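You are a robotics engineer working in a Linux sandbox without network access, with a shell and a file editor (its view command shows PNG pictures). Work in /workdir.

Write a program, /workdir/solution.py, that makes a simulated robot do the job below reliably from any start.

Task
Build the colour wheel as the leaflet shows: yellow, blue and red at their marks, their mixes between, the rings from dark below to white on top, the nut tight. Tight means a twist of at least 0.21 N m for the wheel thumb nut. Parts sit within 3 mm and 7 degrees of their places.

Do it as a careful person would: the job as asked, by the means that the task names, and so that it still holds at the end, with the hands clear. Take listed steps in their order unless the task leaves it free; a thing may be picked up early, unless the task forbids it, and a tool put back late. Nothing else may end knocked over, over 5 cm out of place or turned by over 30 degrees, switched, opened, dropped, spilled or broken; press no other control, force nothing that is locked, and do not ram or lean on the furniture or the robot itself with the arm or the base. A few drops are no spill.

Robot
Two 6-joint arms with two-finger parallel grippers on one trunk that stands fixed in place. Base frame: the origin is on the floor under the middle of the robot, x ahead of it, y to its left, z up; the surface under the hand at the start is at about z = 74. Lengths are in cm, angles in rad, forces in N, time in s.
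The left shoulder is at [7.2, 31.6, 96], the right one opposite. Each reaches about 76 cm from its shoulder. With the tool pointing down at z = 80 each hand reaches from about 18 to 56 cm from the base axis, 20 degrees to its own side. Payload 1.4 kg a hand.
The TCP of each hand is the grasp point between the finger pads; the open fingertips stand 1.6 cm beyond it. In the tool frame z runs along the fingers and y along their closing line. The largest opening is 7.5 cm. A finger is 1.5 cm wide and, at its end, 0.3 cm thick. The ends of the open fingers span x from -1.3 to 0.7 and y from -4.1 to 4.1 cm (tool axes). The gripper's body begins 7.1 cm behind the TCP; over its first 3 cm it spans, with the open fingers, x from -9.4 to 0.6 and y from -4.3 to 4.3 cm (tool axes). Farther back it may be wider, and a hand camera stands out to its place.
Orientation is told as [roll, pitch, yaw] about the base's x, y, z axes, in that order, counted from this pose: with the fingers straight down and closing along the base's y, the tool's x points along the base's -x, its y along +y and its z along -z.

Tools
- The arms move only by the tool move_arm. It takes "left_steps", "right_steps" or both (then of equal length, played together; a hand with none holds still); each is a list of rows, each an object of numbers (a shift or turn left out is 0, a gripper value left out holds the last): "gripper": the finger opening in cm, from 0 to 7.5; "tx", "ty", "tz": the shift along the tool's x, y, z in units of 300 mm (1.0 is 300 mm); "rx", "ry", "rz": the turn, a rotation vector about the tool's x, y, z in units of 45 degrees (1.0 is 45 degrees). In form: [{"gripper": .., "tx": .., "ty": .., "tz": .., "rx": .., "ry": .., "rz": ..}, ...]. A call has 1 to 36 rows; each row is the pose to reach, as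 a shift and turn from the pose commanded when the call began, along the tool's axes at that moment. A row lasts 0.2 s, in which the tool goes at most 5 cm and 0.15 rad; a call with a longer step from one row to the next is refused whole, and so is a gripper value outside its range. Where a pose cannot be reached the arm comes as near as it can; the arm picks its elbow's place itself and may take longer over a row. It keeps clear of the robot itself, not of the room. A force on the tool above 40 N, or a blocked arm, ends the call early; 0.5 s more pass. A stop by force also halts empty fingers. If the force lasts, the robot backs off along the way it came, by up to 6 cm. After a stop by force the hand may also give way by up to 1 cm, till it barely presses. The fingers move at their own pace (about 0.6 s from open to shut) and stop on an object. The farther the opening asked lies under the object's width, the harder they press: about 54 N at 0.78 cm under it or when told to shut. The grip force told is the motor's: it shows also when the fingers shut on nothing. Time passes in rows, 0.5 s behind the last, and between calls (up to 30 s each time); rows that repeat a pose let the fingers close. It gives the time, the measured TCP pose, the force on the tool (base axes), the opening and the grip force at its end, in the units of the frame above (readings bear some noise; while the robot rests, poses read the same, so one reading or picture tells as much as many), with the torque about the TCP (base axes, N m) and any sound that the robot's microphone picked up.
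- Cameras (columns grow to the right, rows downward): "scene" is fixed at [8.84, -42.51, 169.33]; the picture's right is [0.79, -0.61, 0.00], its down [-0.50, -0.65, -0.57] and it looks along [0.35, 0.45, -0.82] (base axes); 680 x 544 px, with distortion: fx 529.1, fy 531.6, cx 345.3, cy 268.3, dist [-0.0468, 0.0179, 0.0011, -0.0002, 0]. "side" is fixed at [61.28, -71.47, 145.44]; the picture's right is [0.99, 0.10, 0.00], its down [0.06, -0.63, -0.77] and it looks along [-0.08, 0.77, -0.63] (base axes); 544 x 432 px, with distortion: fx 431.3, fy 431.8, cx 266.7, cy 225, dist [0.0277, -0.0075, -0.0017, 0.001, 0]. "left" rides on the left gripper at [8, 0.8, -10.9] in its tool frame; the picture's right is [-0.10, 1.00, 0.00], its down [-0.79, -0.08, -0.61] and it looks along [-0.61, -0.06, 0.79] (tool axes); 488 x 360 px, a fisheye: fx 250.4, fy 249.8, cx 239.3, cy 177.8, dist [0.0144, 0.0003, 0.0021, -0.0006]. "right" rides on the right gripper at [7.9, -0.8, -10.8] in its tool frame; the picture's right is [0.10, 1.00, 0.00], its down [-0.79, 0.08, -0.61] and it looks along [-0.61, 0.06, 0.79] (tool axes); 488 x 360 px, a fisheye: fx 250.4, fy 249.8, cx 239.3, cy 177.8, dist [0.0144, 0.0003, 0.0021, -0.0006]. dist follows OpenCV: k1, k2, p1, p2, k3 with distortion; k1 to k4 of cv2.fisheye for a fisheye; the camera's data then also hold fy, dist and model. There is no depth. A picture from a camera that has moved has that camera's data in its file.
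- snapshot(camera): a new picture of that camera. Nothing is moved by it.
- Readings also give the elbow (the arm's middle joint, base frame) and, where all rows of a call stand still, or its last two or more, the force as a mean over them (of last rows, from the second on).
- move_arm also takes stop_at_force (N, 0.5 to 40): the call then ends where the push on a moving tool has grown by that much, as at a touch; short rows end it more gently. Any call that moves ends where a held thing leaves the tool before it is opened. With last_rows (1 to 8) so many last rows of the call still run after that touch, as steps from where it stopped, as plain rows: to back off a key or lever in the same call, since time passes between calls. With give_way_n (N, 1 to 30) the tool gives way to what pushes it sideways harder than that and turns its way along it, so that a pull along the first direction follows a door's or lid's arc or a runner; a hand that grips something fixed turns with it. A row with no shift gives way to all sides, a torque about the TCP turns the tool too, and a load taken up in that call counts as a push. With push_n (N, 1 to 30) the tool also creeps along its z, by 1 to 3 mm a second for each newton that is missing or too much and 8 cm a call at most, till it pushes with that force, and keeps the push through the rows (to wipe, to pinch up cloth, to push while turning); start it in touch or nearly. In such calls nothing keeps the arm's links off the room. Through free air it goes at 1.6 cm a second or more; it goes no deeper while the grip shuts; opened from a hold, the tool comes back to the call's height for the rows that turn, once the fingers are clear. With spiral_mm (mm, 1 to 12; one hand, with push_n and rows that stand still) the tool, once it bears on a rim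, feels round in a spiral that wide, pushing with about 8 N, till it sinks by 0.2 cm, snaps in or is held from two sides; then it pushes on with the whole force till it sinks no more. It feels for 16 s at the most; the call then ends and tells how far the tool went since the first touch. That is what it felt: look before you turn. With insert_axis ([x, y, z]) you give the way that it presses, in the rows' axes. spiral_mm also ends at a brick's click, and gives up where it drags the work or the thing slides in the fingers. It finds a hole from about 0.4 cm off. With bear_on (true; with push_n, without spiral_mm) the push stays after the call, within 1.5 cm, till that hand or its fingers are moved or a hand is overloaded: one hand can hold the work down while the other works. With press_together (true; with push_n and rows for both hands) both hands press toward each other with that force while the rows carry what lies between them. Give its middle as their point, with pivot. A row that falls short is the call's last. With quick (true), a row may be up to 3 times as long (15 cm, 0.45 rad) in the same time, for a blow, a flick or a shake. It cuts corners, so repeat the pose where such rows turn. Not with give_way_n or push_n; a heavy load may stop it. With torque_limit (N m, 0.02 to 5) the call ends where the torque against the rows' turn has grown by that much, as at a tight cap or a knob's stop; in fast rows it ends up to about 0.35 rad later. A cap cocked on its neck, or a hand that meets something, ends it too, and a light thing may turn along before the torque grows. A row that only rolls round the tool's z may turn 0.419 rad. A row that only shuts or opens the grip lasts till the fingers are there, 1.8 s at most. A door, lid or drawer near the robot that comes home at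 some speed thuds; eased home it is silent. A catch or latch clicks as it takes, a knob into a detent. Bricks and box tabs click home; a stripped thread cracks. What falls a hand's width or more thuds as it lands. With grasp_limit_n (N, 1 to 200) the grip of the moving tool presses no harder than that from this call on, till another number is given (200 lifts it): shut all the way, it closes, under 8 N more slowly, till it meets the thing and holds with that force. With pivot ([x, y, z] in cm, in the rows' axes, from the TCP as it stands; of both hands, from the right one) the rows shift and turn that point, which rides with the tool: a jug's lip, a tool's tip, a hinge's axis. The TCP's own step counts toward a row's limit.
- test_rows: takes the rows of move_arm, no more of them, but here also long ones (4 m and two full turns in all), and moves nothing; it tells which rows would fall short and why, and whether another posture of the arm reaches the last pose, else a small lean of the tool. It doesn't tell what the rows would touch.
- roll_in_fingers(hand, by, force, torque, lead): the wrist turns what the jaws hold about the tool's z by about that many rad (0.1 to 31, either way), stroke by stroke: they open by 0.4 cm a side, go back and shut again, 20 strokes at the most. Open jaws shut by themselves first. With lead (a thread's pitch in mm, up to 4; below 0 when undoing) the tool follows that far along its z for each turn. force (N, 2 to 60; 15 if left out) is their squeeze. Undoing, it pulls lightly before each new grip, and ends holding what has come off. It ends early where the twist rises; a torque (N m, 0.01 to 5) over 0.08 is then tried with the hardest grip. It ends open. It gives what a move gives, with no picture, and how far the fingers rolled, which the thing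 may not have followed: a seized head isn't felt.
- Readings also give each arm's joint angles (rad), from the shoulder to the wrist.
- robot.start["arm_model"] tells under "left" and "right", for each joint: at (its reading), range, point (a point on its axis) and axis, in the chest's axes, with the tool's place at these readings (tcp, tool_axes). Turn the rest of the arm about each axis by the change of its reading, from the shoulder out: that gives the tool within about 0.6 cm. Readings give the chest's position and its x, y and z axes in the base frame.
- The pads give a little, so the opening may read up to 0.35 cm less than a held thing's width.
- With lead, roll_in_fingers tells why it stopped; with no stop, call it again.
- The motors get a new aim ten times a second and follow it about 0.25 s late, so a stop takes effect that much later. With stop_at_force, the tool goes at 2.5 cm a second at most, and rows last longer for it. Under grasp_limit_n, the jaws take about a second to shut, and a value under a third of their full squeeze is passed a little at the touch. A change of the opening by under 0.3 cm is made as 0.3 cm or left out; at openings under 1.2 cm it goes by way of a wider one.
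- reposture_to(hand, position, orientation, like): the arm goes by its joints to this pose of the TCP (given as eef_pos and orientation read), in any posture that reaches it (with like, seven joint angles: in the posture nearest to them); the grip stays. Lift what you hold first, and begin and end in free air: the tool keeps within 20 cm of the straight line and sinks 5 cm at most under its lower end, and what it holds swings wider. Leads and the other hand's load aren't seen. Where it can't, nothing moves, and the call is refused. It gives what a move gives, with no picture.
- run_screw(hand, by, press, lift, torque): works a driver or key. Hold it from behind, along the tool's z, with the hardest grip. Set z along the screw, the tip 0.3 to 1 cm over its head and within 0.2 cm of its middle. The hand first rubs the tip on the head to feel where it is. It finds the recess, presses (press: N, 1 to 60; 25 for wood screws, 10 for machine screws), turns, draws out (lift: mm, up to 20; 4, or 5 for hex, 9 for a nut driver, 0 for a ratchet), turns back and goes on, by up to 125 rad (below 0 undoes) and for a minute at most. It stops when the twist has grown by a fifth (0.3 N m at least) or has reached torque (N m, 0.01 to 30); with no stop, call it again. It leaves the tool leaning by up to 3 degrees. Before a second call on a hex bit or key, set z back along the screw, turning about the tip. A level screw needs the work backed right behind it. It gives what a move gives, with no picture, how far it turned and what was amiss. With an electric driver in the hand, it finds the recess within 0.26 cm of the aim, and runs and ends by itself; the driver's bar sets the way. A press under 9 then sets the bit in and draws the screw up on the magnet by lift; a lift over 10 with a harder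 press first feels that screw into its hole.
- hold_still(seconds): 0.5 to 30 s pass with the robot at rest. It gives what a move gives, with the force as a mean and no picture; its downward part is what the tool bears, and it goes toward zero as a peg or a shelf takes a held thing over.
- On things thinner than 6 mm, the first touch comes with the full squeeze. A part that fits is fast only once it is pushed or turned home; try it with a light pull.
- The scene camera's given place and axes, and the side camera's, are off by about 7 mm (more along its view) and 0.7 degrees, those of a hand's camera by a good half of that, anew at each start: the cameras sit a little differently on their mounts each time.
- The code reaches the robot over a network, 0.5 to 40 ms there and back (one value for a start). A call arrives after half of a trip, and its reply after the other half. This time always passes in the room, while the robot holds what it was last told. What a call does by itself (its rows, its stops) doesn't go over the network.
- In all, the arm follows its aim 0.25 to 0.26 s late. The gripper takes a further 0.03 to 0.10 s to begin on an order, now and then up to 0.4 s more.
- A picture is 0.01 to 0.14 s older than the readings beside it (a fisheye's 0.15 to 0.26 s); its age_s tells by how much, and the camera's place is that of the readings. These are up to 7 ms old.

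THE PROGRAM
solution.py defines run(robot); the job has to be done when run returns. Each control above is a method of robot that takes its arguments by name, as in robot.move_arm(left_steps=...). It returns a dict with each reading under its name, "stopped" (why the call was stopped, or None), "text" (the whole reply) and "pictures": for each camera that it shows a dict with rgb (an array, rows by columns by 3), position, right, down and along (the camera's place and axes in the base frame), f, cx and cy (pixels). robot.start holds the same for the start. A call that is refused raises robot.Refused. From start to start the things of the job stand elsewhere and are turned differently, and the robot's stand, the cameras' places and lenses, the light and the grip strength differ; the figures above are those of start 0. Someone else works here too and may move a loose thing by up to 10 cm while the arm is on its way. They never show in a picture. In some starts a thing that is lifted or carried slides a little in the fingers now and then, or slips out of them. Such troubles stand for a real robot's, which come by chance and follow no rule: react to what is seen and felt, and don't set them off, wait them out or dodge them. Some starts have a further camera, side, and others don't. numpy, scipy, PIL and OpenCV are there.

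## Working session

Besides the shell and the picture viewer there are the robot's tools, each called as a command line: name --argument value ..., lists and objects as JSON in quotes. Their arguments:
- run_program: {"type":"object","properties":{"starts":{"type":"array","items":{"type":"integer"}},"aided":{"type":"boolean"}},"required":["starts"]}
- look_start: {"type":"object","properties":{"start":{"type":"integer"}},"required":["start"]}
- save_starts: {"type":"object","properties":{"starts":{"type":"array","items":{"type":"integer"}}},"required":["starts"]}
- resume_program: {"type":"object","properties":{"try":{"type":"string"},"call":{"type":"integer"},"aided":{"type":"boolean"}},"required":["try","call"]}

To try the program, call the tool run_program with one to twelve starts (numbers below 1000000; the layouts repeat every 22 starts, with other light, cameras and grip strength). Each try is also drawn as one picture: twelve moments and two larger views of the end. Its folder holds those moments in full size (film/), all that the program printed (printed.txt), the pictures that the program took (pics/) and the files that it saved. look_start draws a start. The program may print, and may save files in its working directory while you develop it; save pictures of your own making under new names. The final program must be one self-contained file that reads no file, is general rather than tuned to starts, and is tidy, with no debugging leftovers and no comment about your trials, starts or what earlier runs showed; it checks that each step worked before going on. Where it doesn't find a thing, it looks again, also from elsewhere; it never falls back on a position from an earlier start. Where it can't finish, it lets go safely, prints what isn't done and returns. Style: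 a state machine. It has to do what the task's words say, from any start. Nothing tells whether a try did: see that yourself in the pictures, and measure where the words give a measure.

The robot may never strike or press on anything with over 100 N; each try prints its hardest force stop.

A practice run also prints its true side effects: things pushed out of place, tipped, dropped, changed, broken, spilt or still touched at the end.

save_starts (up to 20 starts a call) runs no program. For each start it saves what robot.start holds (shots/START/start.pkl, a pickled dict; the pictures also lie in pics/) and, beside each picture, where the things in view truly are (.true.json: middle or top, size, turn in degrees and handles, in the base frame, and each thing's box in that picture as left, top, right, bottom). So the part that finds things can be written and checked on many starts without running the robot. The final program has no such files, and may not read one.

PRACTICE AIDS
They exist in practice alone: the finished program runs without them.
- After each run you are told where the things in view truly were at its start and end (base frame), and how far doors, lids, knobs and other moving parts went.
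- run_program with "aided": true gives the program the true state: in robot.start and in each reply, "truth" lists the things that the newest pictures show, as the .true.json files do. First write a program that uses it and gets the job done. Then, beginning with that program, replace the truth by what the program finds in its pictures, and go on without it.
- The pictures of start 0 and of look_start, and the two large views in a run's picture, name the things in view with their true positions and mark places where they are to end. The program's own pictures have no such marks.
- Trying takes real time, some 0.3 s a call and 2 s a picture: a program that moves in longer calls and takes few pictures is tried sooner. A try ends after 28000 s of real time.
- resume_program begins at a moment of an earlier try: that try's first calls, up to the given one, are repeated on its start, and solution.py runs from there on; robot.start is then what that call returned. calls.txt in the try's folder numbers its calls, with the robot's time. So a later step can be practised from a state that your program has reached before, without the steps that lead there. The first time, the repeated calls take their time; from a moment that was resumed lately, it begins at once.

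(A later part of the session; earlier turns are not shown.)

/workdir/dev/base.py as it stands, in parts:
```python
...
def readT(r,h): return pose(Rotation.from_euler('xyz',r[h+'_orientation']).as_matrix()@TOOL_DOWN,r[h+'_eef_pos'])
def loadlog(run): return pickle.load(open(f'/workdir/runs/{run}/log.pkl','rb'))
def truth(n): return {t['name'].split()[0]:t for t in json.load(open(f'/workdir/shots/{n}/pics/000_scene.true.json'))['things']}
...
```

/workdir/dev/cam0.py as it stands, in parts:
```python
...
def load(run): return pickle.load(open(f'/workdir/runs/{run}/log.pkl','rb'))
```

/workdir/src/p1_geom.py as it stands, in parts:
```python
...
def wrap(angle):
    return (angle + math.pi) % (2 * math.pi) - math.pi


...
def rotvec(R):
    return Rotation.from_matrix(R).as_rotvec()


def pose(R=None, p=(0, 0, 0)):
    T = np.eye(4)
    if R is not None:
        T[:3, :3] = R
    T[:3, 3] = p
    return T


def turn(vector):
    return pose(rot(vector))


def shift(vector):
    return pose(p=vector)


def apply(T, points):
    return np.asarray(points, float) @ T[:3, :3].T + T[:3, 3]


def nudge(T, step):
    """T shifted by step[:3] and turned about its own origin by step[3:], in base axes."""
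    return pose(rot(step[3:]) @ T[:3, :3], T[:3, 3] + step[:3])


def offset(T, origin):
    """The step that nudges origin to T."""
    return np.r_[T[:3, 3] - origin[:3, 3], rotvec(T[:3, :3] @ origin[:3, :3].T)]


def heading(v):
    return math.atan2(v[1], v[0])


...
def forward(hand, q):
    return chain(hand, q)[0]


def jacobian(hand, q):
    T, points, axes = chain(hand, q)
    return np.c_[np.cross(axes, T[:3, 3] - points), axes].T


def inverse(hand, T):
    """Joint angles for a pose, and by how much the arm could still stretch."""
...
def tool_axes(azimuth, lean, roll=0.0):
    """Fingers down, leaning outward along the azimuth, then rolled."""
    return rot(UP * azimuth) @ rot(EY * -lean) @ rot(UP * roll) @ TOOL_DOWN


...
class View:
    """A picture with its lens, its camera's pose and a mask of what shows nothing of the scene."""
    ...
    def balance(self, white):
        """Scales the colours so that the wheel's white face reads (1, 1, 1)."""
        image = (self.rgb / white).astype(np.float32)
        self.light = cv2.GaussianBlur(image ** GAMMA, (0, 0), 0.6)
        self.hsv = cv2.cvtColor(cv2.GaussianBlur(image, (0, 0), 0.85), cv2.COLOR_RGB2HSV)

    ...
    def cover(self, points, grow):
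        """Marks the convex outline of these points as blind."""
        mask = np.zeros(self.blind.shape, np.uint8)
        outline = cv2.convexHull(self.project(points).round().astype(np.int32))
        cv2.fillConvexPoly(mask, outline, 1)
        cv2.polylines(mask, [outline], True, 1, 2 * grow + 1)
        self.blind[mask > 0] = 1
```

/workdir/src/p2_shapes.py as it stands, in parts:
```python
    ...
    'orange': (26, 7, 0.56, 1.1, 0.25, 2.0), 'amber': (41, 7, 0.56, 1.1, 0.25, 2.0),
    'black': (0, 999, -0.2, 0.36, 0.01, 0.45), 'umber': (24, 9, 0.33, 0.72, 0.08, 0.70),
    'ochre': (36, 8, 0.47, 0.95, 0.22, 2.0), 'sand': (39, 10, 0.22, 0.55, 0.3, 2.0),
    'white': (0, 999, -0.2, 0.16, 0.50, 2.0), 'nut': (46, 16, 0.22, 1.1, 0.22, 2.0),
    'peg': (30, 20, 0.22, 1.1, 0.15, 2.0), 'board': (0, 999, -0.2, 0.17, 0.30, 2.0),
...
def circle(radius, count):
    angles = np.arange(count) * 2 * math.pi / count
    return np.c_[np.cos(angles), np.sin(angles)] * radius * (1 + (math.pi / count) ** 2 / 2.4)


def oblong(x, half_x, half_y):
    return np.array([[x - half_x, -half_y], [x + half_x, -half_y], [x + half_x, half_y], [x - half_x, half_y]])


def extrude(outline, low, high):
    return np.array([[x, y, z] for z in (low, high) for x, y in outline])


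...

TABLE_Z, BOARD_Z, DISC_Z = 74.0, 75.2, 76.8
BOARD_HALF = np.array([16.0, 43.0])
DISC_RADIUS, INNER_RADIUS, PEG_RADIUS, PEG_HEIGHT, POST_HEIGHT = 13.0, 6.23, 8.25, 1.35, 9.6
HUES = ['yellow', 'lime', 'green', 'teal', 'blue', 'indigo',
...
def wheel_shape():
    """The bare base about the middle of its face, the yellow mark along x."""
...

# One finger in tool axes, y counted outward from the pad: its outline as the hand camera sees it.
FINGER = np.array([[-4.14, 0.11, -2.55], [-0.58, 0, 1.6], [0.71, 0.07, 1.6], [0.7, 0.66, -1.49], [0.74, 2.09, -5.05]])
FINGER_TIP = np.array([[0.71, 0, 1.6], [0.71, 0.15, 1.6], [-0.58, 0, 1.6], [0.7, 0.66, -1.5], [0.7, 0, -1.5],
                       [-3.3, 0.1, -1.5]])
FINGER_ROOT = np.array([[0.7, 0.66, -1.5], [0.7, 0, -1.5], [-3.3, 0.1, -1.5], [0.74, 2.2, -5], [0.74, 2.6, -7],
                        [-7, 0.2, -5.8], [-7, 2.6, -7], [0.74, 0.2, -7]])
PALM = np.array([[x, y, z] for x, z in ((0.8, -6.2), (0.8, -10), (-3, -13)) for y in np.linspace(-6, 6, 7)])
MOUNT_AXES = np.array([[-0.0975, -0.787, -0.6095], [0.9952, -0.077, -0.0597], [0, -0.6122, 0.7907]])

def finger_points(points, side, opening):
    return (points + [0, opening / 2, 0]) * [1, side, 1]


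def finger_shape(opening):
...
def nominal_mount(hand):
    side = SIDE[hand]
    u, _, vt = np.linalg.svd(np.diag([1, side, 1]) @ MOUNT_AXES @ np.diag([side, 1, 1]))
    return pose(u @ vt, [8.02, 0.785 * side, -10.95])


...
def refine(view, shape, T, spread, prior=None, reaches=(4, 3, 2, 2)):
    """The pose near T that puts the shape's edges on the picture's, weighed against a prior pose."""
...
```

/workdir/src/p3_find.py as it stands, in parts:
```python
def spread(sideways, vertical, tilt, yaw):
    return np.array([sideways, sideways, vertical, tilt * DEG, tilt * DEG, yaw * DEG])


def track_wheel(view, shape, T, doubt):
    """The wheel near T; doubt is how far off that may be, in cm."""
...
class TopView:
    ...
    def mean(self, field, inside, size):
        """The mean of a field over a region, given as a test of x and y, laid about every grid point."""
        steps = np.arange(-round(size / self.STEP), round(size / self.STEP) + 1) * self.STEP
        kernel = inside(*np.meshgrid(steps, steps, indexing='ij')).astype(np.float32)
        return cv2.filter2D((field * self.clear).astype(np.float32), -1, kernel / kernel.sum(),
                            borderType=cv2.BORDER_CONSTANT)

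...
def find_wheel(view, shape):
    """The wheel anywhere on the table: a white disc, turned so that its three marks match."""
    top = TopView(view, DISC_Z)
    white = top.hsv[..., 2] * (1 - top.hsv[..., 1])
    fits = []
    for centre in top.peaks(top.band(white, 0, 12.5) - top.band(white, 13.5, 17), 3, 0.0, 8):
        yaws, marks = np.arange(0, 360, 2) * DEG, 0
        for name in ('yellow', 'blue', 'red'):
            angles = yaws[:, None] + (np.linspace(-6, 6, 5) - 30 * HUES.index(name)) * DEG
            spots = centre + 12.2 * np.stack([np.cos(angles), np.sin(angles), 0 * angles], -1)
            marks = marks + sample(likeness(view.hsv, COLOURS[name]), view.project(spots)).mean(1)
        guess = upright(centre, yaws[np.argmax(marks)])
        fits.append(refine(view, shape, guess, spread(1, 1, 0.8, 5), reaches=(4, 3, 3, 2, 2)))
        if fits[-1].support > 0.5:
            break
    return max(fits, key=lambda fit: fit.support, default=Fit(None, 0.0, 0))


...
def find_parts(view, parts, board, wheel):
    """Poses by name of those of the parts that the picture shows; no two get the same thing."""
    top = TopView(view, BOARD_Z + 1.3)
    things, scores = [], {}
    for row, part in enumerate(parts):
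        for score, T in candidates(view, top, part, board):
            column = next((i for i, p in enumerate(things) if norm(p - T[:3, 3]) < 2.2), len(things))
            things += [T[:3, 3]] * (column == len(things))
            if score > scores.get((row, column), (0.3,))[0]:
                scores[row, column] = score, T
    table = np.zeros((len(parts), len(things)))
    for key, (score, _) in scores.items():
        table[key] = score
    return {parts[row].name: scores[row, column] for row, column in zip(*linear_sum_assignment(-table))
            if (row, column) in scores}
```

View /workdir/v/a.png

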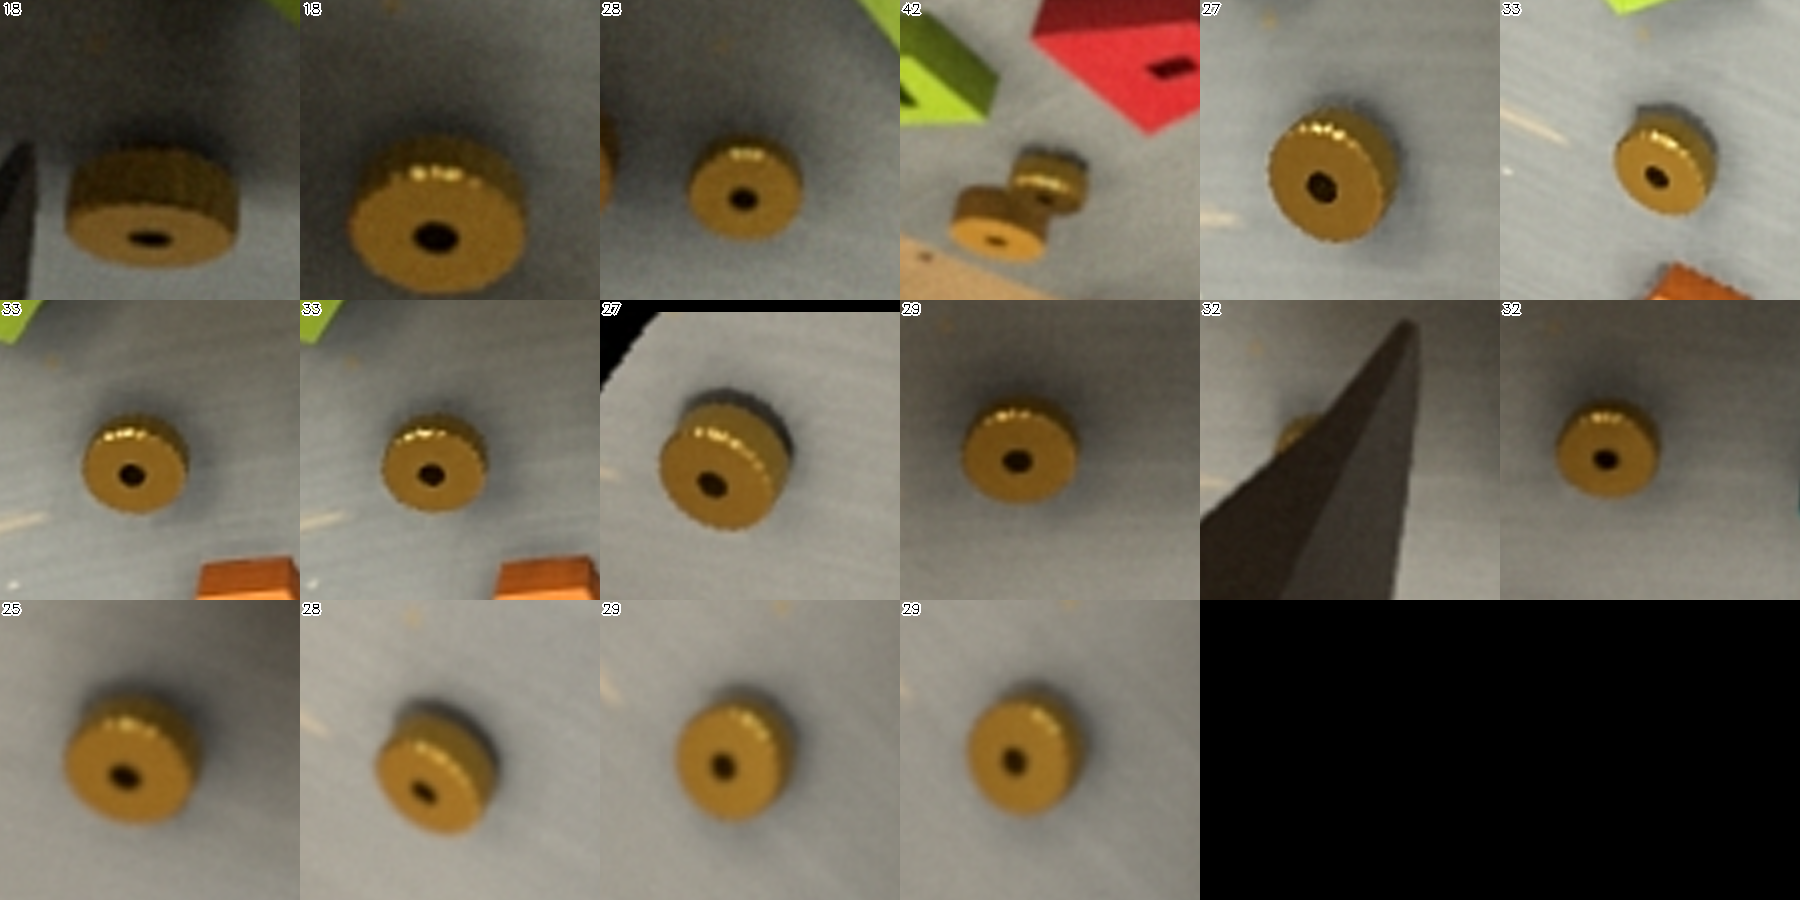

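```bash
cd /workdir/src; sed -i "s/BOARD_HALF = np.array(\[16.0, 43.0\])/BOARD_HALF = np.array([16.0, 43.2])/; s/'umber': (24, 9, 0.33, 0.72/'umber': (23, 10, 0.24, 0.72/; s/'nut': (46, 16, 0.22, 1.1, 0.22, 2.0)/'nut': (46, 16, 0.16, 1.1, 0.12, 2.0)/" p2_shapes.py; sed -i "s/norm(p - T\[:3, 3\]) < 2.2/norm(p - T[:3, 3]) < 3.0/; s/top.band(white, 13.5, 17), 3, 0.0, 8)/top.band(white, 13.5, 17), 6, 0.0, 8)/" p3_find.py; cd ../dev; cat > t14.py <<'EOF'
exec(open('base.py').read())
import os
WS=wheel_shape()
if not os.path.exists('cal3.pkl'):
  C={}
  for run,n in (('005_start1',1),('005_start4',4),('005_start9',9)):
    W=shift(truth(n)['wheel']['centre'][:2]+[DISC_Z]);mount={}
    for h in SIDE:
      L=[l for l in loadlog(run) if l['tag']=='cal' and l['cam']==h];F=[]
      for l in L[::4]:
        v=View(l['pic']);v.T=nominal_mount(h);f=refine(v,finger_shape(7.5),np.eye(4),spread(.3,.3,1.5,1.5),reaches=(14,9,5,3,2));F.append(offset(inv(f.T)@v.T,v.T))
      print(run,h,np.median(F,0)/[1,1,1,DEG,DEG,DEG],np.std(F,0)/[1,1,1,DEG,DEG,DEG]);M=nudge(nominal_mount(h),np.median(F,0));O=[]
      for l in L:
        v=View(l['pic']);Tt=readT(l['last'],h);v.T=M
        for s in(1,-1):
            for P in (FINGER_TIP,FINGER_ROOT): v.cover(finger_points(P,s,7.5),2)
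        v.cover(PALM,3);v.T=Tt@M;f=track_wheel(v,WS,W,1.2);q=inverse(h,Tt)[0]
        if f.support>.45: O.append((q,inverse(h,pose(l['cmd'][1],l['cmd'][0]))[0]-q,W@inv(f.T)@Tt))
      C[n,h]=O
  pickle.dump(C,open('cal3.pkl','wb'))
C=pickle.load(open('cal3.pkl','rb'))
LEAD=np.array([6,27,18,22,18,16])/1000
def grav(q):
    fore=q[1]+q[2]-math.pi/2;wr=fore+q[3]-math.pi/2
    t3=-math.sin(wr)*math.sin(q[4])*1.3;t2=t3+math.cos(fore-.2)*5.5
    return np.array([0,t2+math.sin(q[1])*8,t2,t3,-math.cos(wr)*math.cos(q[4]),0])
def model(h,x,q,e): return nudge(np.eye(4),x[18:24])@forward(h,q+x[:6]+x[6:12]*grav(q)+x[12:18]*np.clip(e/LEAD,-1,1)+x[30:36]*(q-[0,.5,1.4,.9,1.57,0]))@nudge(np.eye(4),x[24:30])
def fit(h,O,mu,sg):
    return least_squares(lambda x:np.r_[np.ravel([offset(model(h,x,q,e),T)/np.r_[[.1]*3,[.25*DEG]*3] for q,e,T in O]),(x-mu)/sg],mu,x_scale=sg).x
sg=np.r_[[3*DEG]*6,np.array([.01,.1,.1,.3,.3,.01])*DEG,[.3*DEG]*6,[.3]*3,[.3*DEG]*3,[.2]*3,[.5*DEG]*3,[.01]*6];X=[]
for (n,h),O in C.items():
    x=fit(h,O,np.zeros(36),sg);X.append(x);r=np.array([offset(model(h,x,q,e),T) for q,e,T in O]);print(n,h,len(O),r.std(0)/[1,1,1,DEG,DEG,DEG])
X=np.array(X);U=np.r_[[DEG]*18,1,1,1,DEG,DEG,DEG,1,1,1,DEG,DEG,DEG,[.01]*6]
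for k,nm in enumerate('off grav back world tool scale'.split()): print(nm,(X.mean(0)/U)[6*k:6*k+6],(X.std(0)/U)[6*k:6*k+6])
mu=X.mean(0);mu[:6]=0;mu[18:]=0
for name,s2 in (('all',sg),('noscale',np.r_[sg[:30],[1e-6]*6]),('tightback',np.r_[sg[:12],[.06*DEG]*6,sg[18:]])):
  for N in (8,12):
    R=[]
    for (n,h),O in C.items():
        idx=np.linspace(0,len(O)-1,N).astype(int);x=fit(h,[O[i] for i in idx],mu,s2);R+=[offset(model(h,x,q,e),T) for i,(q,e,T) in enumerate(O) if i not in idx]
    print(name,N,np.sqrt(np.mean(np.square(R),0))/[1,1,1,DEG,DEG,DEG])
# stiffness check
A=[];B=[]
for l in loadlog('005_start1')+loadlog('005_start4'):
    if l['tag']=='cal':
        h=l['cam'];q=inverse(h,readT(l['last'],h))[0];J=jacobian(h,q);A.append(inverse(h,pose(l['cmd'][1],l['cmd'][0]))[0]-q);B.append(J.T@np.r_[np.array(l['last'][h+'_ft_force'])/100,l['last'][h+'_torque']])
A=np.array(A);B=np.array(B);print('K',(A*B).sum(0)/(A*A).sum(0),[round(np.corrcoef(A[:,i],B[:,i])[0,1],2) for i in range(6)])
EOF
time python3 t14.py
```

```text
005_start1 left [-0.78 -0.13 -0.02 -0.18 -0.2   0.03] [0.01 0.03 0.01 0.06 0.05 0.1 ]
005_start1 right [-0.47 -0.37  0.04  0.21 -0.11  0.22] [0.01 0.02 0.01 0.04 0.06 0.06]
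005_start4 left [-0.73 -0.3   0.1  -0.35  0.03  0.  ] [0.02 0.02 0.02 0.04 0.16 0.08]
005_start4 right [ 0.1   0.22 -0.72 -0.02 -0.18 -0.14] [0.01 0.04 0.01 0.09 0.04 0.12]
005_start9 left [-0.49  0.09  0.06 -0.71 -0.32  0.03] [0.01 0.02 0.01 0.04 0.06 0.1 ]
005_start9 right [ 0.02  0.01 -0.11  0.02  0.2   0.06] [0.01 0.02 0.01 0.05 0.03 0.06]
1 left 40 [0.07 0.07 0.08 0.16 0.16 0.15]
1 right 40 [0.08 0.08 0.05 0.15 0.17 0.14]
4 left 40 [0.06 0.04 0.04 0.1  0.12 0.1 ]
4 right 40 [0.06 0.05 0.07 0.1  0.15 0.1 ]
9 left 39 [0.07 0.05 0.05 0.13 0.15 0.12]
9 right 40 [0.09 0.09 0.13 0.32 0.3  0.17]
off [ 0.15 -0.06 -0.69 -0.54 -0.24  0.04] [0.63 0.36 0.37 1.19 1.54 2.06]
grav [-0.    0.07  0.04  0.16 -0.04  0.  ] [0.   0.03 0.02 0.23 0.03 0.  ]
back [-0.18 -0.12 -0.04 -0.19 -0.21 -0.24] [0.02 0.06 0.05 0.09 0.02 0.05]
world [ 0.32 -0.05 -0.3   0.02 -0.57 -0.12] [0.35 0.62 0.14 0.15 0.1  0.16]
tool [ 0.16  0.02 -0.05 -0.02 -0.13 -0.01] [0.02 0.01 0.03 0.29 0.04 0.06]
scale [ 0.37  0.32  0.75 -0.01 -0.24 -0.  ] [0.21 0.21 0.13 0.33 0.25 0.08]
all 8 [0.13 0.11 0.13 0.28 0.26 0.19]
all 12 [0.11 0.09 0.11 0.23 0.24 0.17]
noscale 8 [0.13 0.11 0.13 0.29 0.26 0.18]
noscale 12 [0.11 0.09 0.11 0.23 0.24 0.16]
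tightback 8 [0.12 0.1  0.12 0.29 0.26 0.18]
tightback 12 [0.1  0.09 0.1  0.23 0.24 0.17]
K [ -9.29   9.1  -34.38  16.52  -0.98  -2.56] [np.float64(-0.22), np.float64(0.63), np.float64(-0.9), np.float64(0.61), np.float64(-0.17), np.float64(-0.57)]
real	1m16.647s
user	1m13.564s
sys	0m1.251s
```

```bash
cd /workdir/dev; python3 - <<'EOF'
s=open('t14.py').read()
s=s[:s.index("for name,s2 in")].replace("[.3]*3,[.3*DEG]*3,[.2]*3,[.5*DEG]*3,[.01]*6]","[.3]*3,[.3*DEG]*3,[.2]*3,[.5*DEG]*3,[1e-6]*6]")
open('t14b.py','w').write(s)
EOF
python3 t14b.py | tail -6
cd ../src; python3 - <<'EOF'
s=open('p2_shapes.py').read()
a=s.index("# One finger in tool");b=s.index("MOUNT_AXES")
s=s[:a]+'''# One finger in tool axes, y counted outward from the pad: its outline as the hand camera sees it, and its bulk.
FINGER = np.array([[-3.98, 0.11, -2.55], [-0.42, 0, 1.62], [0.87, 0.07, 1.62], [0.86, 0.66, -1.47], [0.9, 2.09, -5.03]])
FINGER_TIP = np.array([[0.87, 0, 1.62], [0.87, 0.15, 1.62], [-0.42, 0, 1.62], [-0.42, 0.15, 1.62],
                       [0.86, 0.66, -1.5], [0.86, 0, -1.5], [-3.1, 0.1, -1.5], [-3.1, 0.66, -1.5]])
FINGER_ROOT = np.r_[FINGER_TIP[4:], [[0.9, 2.2, -5], [0.9, 2.6, -7], [0.9, 0.2, -7], [-7, 0.2, -5.8], [-7, 2.6, -7]]]
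PALM = np.array([[x, y, z] for x, z in ((0.95, -6.2), (0.95, -10), (-3, -13)) for y in np.linspace(-6, 6, 7)])
'''+s[b:]
s=s.replace("74.0, 75.2, 76.8","74.0, 75.2, 76.9").replace("1.35, 9.6","1.35, 9.5")
open('p2_shapes.py','w').write(s)
EOF
cd ../dev; python3 - <<'EOF'
exec(open('base.py').read())
# layout statistics: far parts
for n in range(20):
    tr=truth(n);out=[]
    for k,q in tr.items():
        if k=='wheel': continue
        c=np.array(q['centre']);d=min(norm((c-SHOULDER[h])[:2]) for h in SIDE);h=min(SIDE,key=lambda h:norm((c-SHOULDER[h])[:2]))
        if d>65: out.append(f"{k[:4]} {d:.1f} a{wrap(2*((q['yaw']+90)*DEG-heading(c-SHOULDER[h])))/2/DEG:.0f} t{q['tilt']}")
    print(n,tr['wheel']['centre'][1],' | '.join(out))
EOF
```

```text
off [ 0.11  0.56  0.05 -1.04 -0.25  0.03] [0.5  0.24 0.4  1.35 1.55 2.04]
grav [-0.    0.02 -0.03  0.24 -0.12  0.  ] [0.   0.02 0.02 0.14 0.09 0.  ]
back [-0.16 -0.11 -0.02 -0.21 -0.22 -0.25] [0.01 0.06 0.05 0.1  0.02 0.05]
world [ 0.29 -0.07 -0.19 -0.   -0.57 -0.11] [0.34 0.67 0.13 0.17 0.1  0.15]
tool [ 0.15  0.02 -0.13 -0.04 -0.11 -0.01] [0.02 0.02 0.04 0.3  0.07 0.05]
scale [ 0.  0.  0. -0. -0. -0.] [0. 0. 0. 0. 0. 0.]
0 16.0 mage 68.6 a-7 t0 | verm 69.3 a-26 t26
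1 1.0 
2 -2.4 oran 66.7 a42 t19
3 6.0 viol 67.5 a-57 t18 | verm 67.0 a-30 t18
4 5.6 
5 6.0 viol 67.1 a-74 t18 | verm 65.2 a17 t0
6 6.0 viol 67.9 a83 t18 | verm 66.6 a-27 t20 | oran 68.2 a-32 t20
7 1.0 viol 66.5 a-63 t18 | oran 66.0 a-54 t0
8 6.0 viol 66.7 a60 t15
9 11.0 mage 65.2 a-3 t0 | verm 66.6 a-23 t0
10 1.0 verm 65.1 a-53 t17
11 6.0 viol 65.7 a13 t0
12 16.0 viol 65.3 a-31 t0 | verm 70.3 a-74 t0
13 16.0 viol 65.5 a27 t0 | verm 69.7 a-89 t24
14 -4.0 viol 65.2 a14 t0
15 -4.0 
16 -4.0 verm 65.1 a-79 t0
17 11.0 viol 68.2 a-88 t25 | mage 66.0 a-30 t23 | verm 66.6 a19 t20
18 6.0 viol 66.0 a-26 t0
19 -4.0 
```

```bash
cd /workdir/src; cat > p4_arm.py <<'EOF'


# ---------------------------------------------------------------------------- the arms

STIFFNESS = np.array([80, 80, 80, 40, 10, 10])                  # N m/rad
FRICTION = np.array([6, 27, 18, 22, 18, 16]) / 1000             # how far a moving joint trails its aim
BACKLASH = np.array([0.16, 0.11, 0.03, 0.2, 0.22, 0.25]) * DEG
SMALLEST_STEP = np.array([0.5, 0.6, 0.6, 1.2, 1.5, 3]) / 1000
# What the readings miss: joint offsets, sag under weight, the stand's pose, the tool's pose.
ERROR_MEAN = np.r_[np.array([0, 0.5, 0, -1, 0, 0, 0, 0.02, -0.03, 0.24, -0.1, 0]) * DEG,
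                   0.2, 0, -0.1, 0, -0.5 * DEG, 0, 0, 0, -0.1, 0, 0, 0]
ERROR_SPREAD = np.r_[np.array([1.5, 1.5, 1.5, 3, 3, 3, 0.01, 0.04, 0.04, 0.25, 0.2, 0.01]) * DEG,
                     spread(1, 0.3, 0.3, 0.5), spread(0.06, 0.08, 0.3, 0.3)]


class Interrupted(Exception):
    """A move ended early, or can't be made."""


def true_joints(q, errors):
    fore = q[1] + q[2] - math.pi / 2
    wrist = fore + q[3] - math.pi / 2
    on_wrist = -1.3 * math.sin(wrist) * math.sin(q[4])
    on_elbow = on_wrist + 5.5 * math.cos(fore - 0.2)
    weight = [0, on_elbow + 8 * math.sin(q[1]), on_elbow, on_wrist, -math.cos(wrist) * math.cos(q[4]), 0]
    return q + errors[:6] + errors[6:12] * weight


def eased(count):
    t = np.arange(1, count + 1) / count
    return t * t * (3 - 2 * t)


class Arm:
    """One arm. Its joints are soft and stick, so each aim leads the wanted angle by the joint's friction."""

    def __init__(self, robot, hand):
        self.robot, self.hand = robot, hand
        self.mount, self.white = nominal_mount(hand), None
        self.lead = np.array([FRICTION, FRICTION]) + BACKLASH
        self.aim = None
        self.set_errors(ERROR_MEAN)
        self.read(robot.start)

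    def set_errors(self, errors):
        self.errors = errors
        self.stand, self.wrist = nudge(np.eye(4), errors[12:18]), nudge(np.eye(4), errors[18:])

    def read(self, reply):
        self.reply, self.opening = reply, reply[self.hand + '_opening']
        axes = Rotation.from_euler('xyz', reply[self.hand + '_orientation']).as_matrix() @ TOOL_DOWN
        motors = inverse(self.hand, pose(axes, reply[self.hand + '_eef_pos']))[0]
        if self.aim is None:
            self.aim, self.aim_known = motors, False
        self.q = motors - BACKLASH * np.clip((self.aim - motors) / FRICTION, -1, 1)

    def pose_at(self, q):
        return self.stand @ forward(self.hand, true_joints(q, self.errors)) @ self.wrist

    @property
    def T(self):
        return self.pose_at(self.q)

    def solve(self, T):
        """Joints for a pose, and the room that is left to the arm's limits, roughly in cm."""
        wanted, slack = inverse(self.hand, inv(self.stand) @ T @ inv(self.wrist))
        q = 2 * wanted - true_joints(wanted, self.errors)
        q += wanted - true_joints(q, self.errors)
        return q, min(slack - 0.25, 15 * (np.minimum(q - Q_MIN, Q_MAX - q).min() - 0.04))

    def resync(self):
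        """After a stop the commanded pose is unknown; this sets it to where the arm stands."""
        T = forward(self.hand, self.q)
        angles = Rotation.from_matrix(T[:3, :3] @ TOOL_DOWN).as_euler('xyz')
        try:
            reply = self.robot.reposture_to(hand=self.hand, position=T[:3, 3].tolist(), orientation=angles.tolist())
        except self.robot.Refused:
            return
        self.aim, self.aim_known = self.q, not reply['stopped']
        self.read(reply)

    def command(self, aims, opening=None, **options):
        """Sends the aims as rows, with further rows between any that lie too far apart."""
        rows, last = [], self.aim
        for aim in aims:
            step = offset(forward(self.hand, aim), forward(self.hand, last))
            count = math.ceil(max(norm(step[:3]) / 4.6, norm(step[3:]) / 0.14, 1e-9))
            rows += [last + (aim - last) * (k + 1) / count for k in range(count)]
            last = aim
        for first in range(0, len(rows), 36):
            origin, steps = inv(forward(self.hand, self.aim)), []
            for aim in rows[first:first + 36]:
                T = origin @ forward(self.hand, aim)
                values = np.r_[T[:3, 3] / 30, rotvec(T[:3, :3]) / (45 * DEG)].tolist()
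                steps.append(dict(zip(('tx', 'ty', 'tz', 'rx', 'ry', 'rz'), values)))
                if opening is not None:
                    steps[-1]['gripper'] = float(np.clip(opening, 0, 7.5))
            reply = self.robot.move_arm(**{self.hand + '_steps': steps}, **options)
            self.aim = None if reply['stopped'] else aim
            self.read(reply)
            if reply['stopped']:
                raise Interrupted(reply['stopped'])

    def follow(self, path, opening=None, force=None, twist=(0, 0, 0), **options):
        """Takes the joints along a path. With force (N, base axes) the tool is in touch and pushes with it."""
        start, at, sense, aims = self.q, self.q, np.zeros(6), []
        aim = np.clip(self.aim, at - self.lead[1], at + self.lead[0])
        turned_at = at
        for q in path:
            moving = abs(q - at) > SMALLEST_STEP
            new_sense = np.where(moving, np.sign(q - at), sense)
            turned_at = np.where(new_sense != sense, at, turned_at)
            moving |= (q - at) * sense > 0
            sense, at = new_sense, np.where(moving, q, at)
            aim = np.where(moving, q + np.where(sense > 0, self.lead[0], -self.lead[1]), aim)
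            load = 0 if force is None else jacobian(self.hand, q).T @ np.r_[np.divide(force, 100), twist] / STIFFNESS
            aims.append(np.clip(aim + load, np.maximum(Q_MIN + 0.005, [-9, -9, 0.3, -9, -9, -9]), Q_MAX - 0.005))
        self.command(aims + aims[-1:], opening, **options)
        if force is None:
            self.learn_friction(sense, (self.q - turned_at) * sense > SMALLEST_STEP, abs(at - start) > 0.15)

    def learn_friction(self, sense, moved, fast):
        trail = (self.aim - self.q) * sense
        for side, driven in enumerate((sense > 0, sense < 0)):
            lead = self.lead[side]
            seen = np.where(moved, lead + (trail - lead) * np.where(fast, 0.4, 1.0),
                            np.maximum(lead, trail + 0.06 * FRICTION))
            self.lead[side] = np.where(driven, np.clip(seen, 0.2 * FRICTION, 2.2 * FRICTION + BACKLASH), lead)

    def leg(self, a, b):
        """An eased path from one set of joint angles to another."""
        step = offset(self.pose_at(b), self.pose_at(a))
        count = math.ceil(1.5 * max(norm(step[:3]) / 3.8, norm(step[3:]) / 0.125, abs(b - a).max() / 0.125) + 1)
        return [a + (b - a) * share for share in eased(count)]

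    def line(self, goal, pace):
        """An eased straight path to a pose, at about pace cm a row."""
        start = self.T
        step = offset(goal, start)
        count = math.ceil(max(norm(step[:3]) / pace, norm(step[3:]) / 0.06) + 1)
        return [self.solve(nudge(start, step * share))[0] for share in eased(count)]

    def slide(self, goal, within=None, pace=1.2, **options):
        """Straight to a pose; with within, corrected until the readings say that it is so near."""
        self.follow(self.line(goal, pace), **options)
        for _ in range(0 if within is None else 3):
            miss = offset(goal, self.T)
            if norm(miss[:3]) < within and norm(miss[3:]) < within / 7:
                break
            self.follow([self.solve(goal)[0]])

    def grip(self, opening, rows=4):
        self.command([self.aim] * rows, opening)

    def look(self, masked=True):
        view = View(self.robot.snapshot(camera=self.hand)['pictures'][self.hand])
        if self.white is not None:
            view.balance(self.white)
        view.T = self.mount
        if masked:
            view.cover(PALM, 3)
            for side in (1, -1):
                for points in (FINGER_TIP, FINGER_ROOT):
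                    view.cover(finger_points(points, side, self.opening), 2)
        view.T = self.T @ self.mount
        return view

    def find_fingers(self):
        """Learns where the hand camera really sits, from the outline of the open fingers."""
        view = self.look(masked=False)
        view.T = self.mount
        fit = refine(view, finger_shape(self.opening), np.eye(4), spread(0.3, 0.3, 1.5, 1.5), reaches=(16, 10, 6, 3, 2))
        if fit.support > 0.75:
            self.mount = inv(fit.T) @ self.mount
        return fit.support > 0.75

    def calibrate(self, sightings):
        """Fits the arm's errors to pairs of joint angles and the pose in which the tool truly was."""
        def misfit(errors):
            self.set_errors(errors)
            misses = [offset(self.pose_at(q), T) / spread(0.12, 0.12, 0.25, 0.25) for q, T in sightings]
            return np.r_[np.ravel(misses), (errors - ERROR_MEAN) / ERROR_SPREAD]

        self.set_errors(least_squares(misfit, self.errors, x_scale=ERROR_SPREAD, loss='soft_l1', f_scale=2,
                                      max_nfev=8).x)
EOF
cat > p5_plan.py <<'EOF'


# ---------------------------------------------------------------------------- room to move, and grasps

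def grid(xs, ys, zs):
    return np.array([[x, y, z] for x in xs for y in ys for z in zs], float)


FINGER_SKIN = np.array([[x, y, z] for z, thick in ((1.62, 0.2), (1, 0.3), (0.3, 0.4), (-0.5, 0.5), (-1.5, 0.7),
                                                   (-2.7, 1.2), (-4, 1.7), (-5.5, 2.4))
                        for x in np.linspace(0.85 * z - 1.8, 0.87, round(4 - 0.7 * z)) for y in (0.05, thick)])
HAND_BULK = np.r_[grid(np.linspace(-9.4, 0.95, 8), np.linspace(-6, 6, 9), [-6.5]),
                  grid([-9.4, 0.95], np.linspace(-5, 5, 7), [-8.3, -10.1]),
                  extrude(circle(3.3, 12), -13, -17) + [-4.4, 0, 0],
                  grid(np.linspace(0, 7, 6), [0], [-11.2]),
                  grid([7.3, 10.2], [-2.3, -0.8, 0.8, 2.3], [-11.8]), grid([8.7], [-2.3, -0.8, 0.8, 2.3], [-10.3])]


def finger_skin(opening):
    return np.r_[finger_points(FINGER_SKIN, 1, opening), finger_points(FINGER_SKIN, -1, opening)]


class Relief:
    """How high things stand on the table, once with a narrow and once with a wide berth round them."""
    STEP, CORNER = 0.2, np.array([10.0, -85.0])

    def __init__(self, board, wheel, parts):
        self.narrow = np.full((400, 850), TABLE_Z, np.float32)
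        self.add(apply(board, extrude(oblong(0, *BOARD_HALF), 0, 0)))
        self.add(apply(board, extrude(oblong(BOARD_HALF[0] + 12, 7.5, 27), 0, 35)))       # the leaflet on its stand
        self.add(extrude(oblong(0, 17, 45), 0, 91))                                       # the robot's own stand
        self.add(apply(wheel, extrude(circle(DISC_RADIUS, 24), 0, 0)))
        self.add(apply(wheel, extrude(circle(0.6, 8), 0, POST_HEIGHT)))
        for index in range(12):
            self.add(apply(wheel @ turn(UP * index * 30 * DEG), extrude(oblong(PEG_RADIUS, 0.8, 0.4), 0, PEG_HEIGHT)))
        for part in parts:
            self.add(apply(wheel @ part.seat if part.fitted else part.T, part.corners))
        self.wide = cv2.dilate(self.narrow, cv2.getStructuringElement(cv2.MORPH_ELLIPSE, (13, 13)))

    def cells(self, points):
        return ((points[..., :2] - self.CORNER) / self.STEP).round().astype(np.int32)

    def add(self, points):
        mask = np.zeros(self.narrow.shape, np.uint8)
        cv2.fillConvexPoly(mask, cv2.convexHull(np.ascontiguousarray(self.cells(points)[:, ::-1])), 1)
        np.maximum(self.narrow, points[:, 2].max(), out=self.narrow, where=mask > 0)

    def height(self, points, wide=False):
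        cells = np.clip(self.cells(points), 0, np.array(self.narrow.shape) - 1)
        return (self.wide if wide else self.narrow)[cells[..., 0], cells[..., 1]]

    def headroom(self, T, points, wide=False):
        points = apply(T, points)
        return (points[:, 2] - self.height(points, wide)).min()


Grasp = namedtuple('Grasp', 'T width square cost')      # T: the tool in the part's axes; square: fit for the seat


def pinch(part, direction, lean, along=0.0, gap=0.4):
    """The tool in a part's axes: facing along direction, leaning, its lowest corner gap above the part's foot."""
    R = tool_axes(direction, lean)
    lowest = (FINGER_TIP @ R.T)[:, 2].min()
    middle = R @ [-0.2, 0, 0.5]
    place = rot(UP * direction) @ [along, 0, 0] - middle * [1, 1, 0] + UP * (gap - part.height / 2 - lowest)
    return pose(R, place)


def grasps(part):
    """Ways to hold a part. A block goes on its peg only when held by its inner and outer face."""
    found = []
    for degrees in range(-15, 51, 5):
        lean, cost = degrees * DEG, ((degrees - 10) / 25) ** 2
        if part.round:
            found += [Grasp(pinch(part, k * 15 * DEG, lean, gap=0.3), part.width, True, cost) for k in range(24)]
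            continue
        across = 2 * abs(part.corners[:, 1]).mean()
        for side in (1, -1):
            for along in (0, 0.4, -0.4):
                found.append(Grasp(pinch(part, side * 90 * DEG, lean, along), part.width, True, cost + 2 * abs(along)))
            for along in (0, 0.6, -0.6):
                found.append(Grasp(pinch(part, (side - 1) * 90 * DEG, lean, along),
                                   across + 2 * WEDGE * (side * along + 0.9), False, cost + 1 + abs(along)))
    return found


def raised(T, height):
    return shift(UP * height) @ T


def strain(arm, T, rise):
    """A cost for working at a pose and above it: small in the middle of the arm's range, infinite outside."""
    room = arm.solve(T)[1]
    if room > 0:
        room = min(room, arm.solve(raised(T, rise))[1])
    return 0.8 / (room + 0.25) if room > 0.1 else math.inf


def pick_opening(relief, T, grasp):
    """The opening with which the hand can come down on a part without touching anything else, if there is one."""
    if relief.headroom(T, HAND_BULK, wide=True) < 0.4:
        return None
    for spare in (1.8, 1.3, 0.9):
        opening = min(7.5, grasp.width + spare)
        if min(relief.headroom(T, finger_skin(width)) for width in (opening + 0.5, grasp.width + 0.3)) > 0.1:
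            return opening
    return None
EOF
```

```text
(no output)
```

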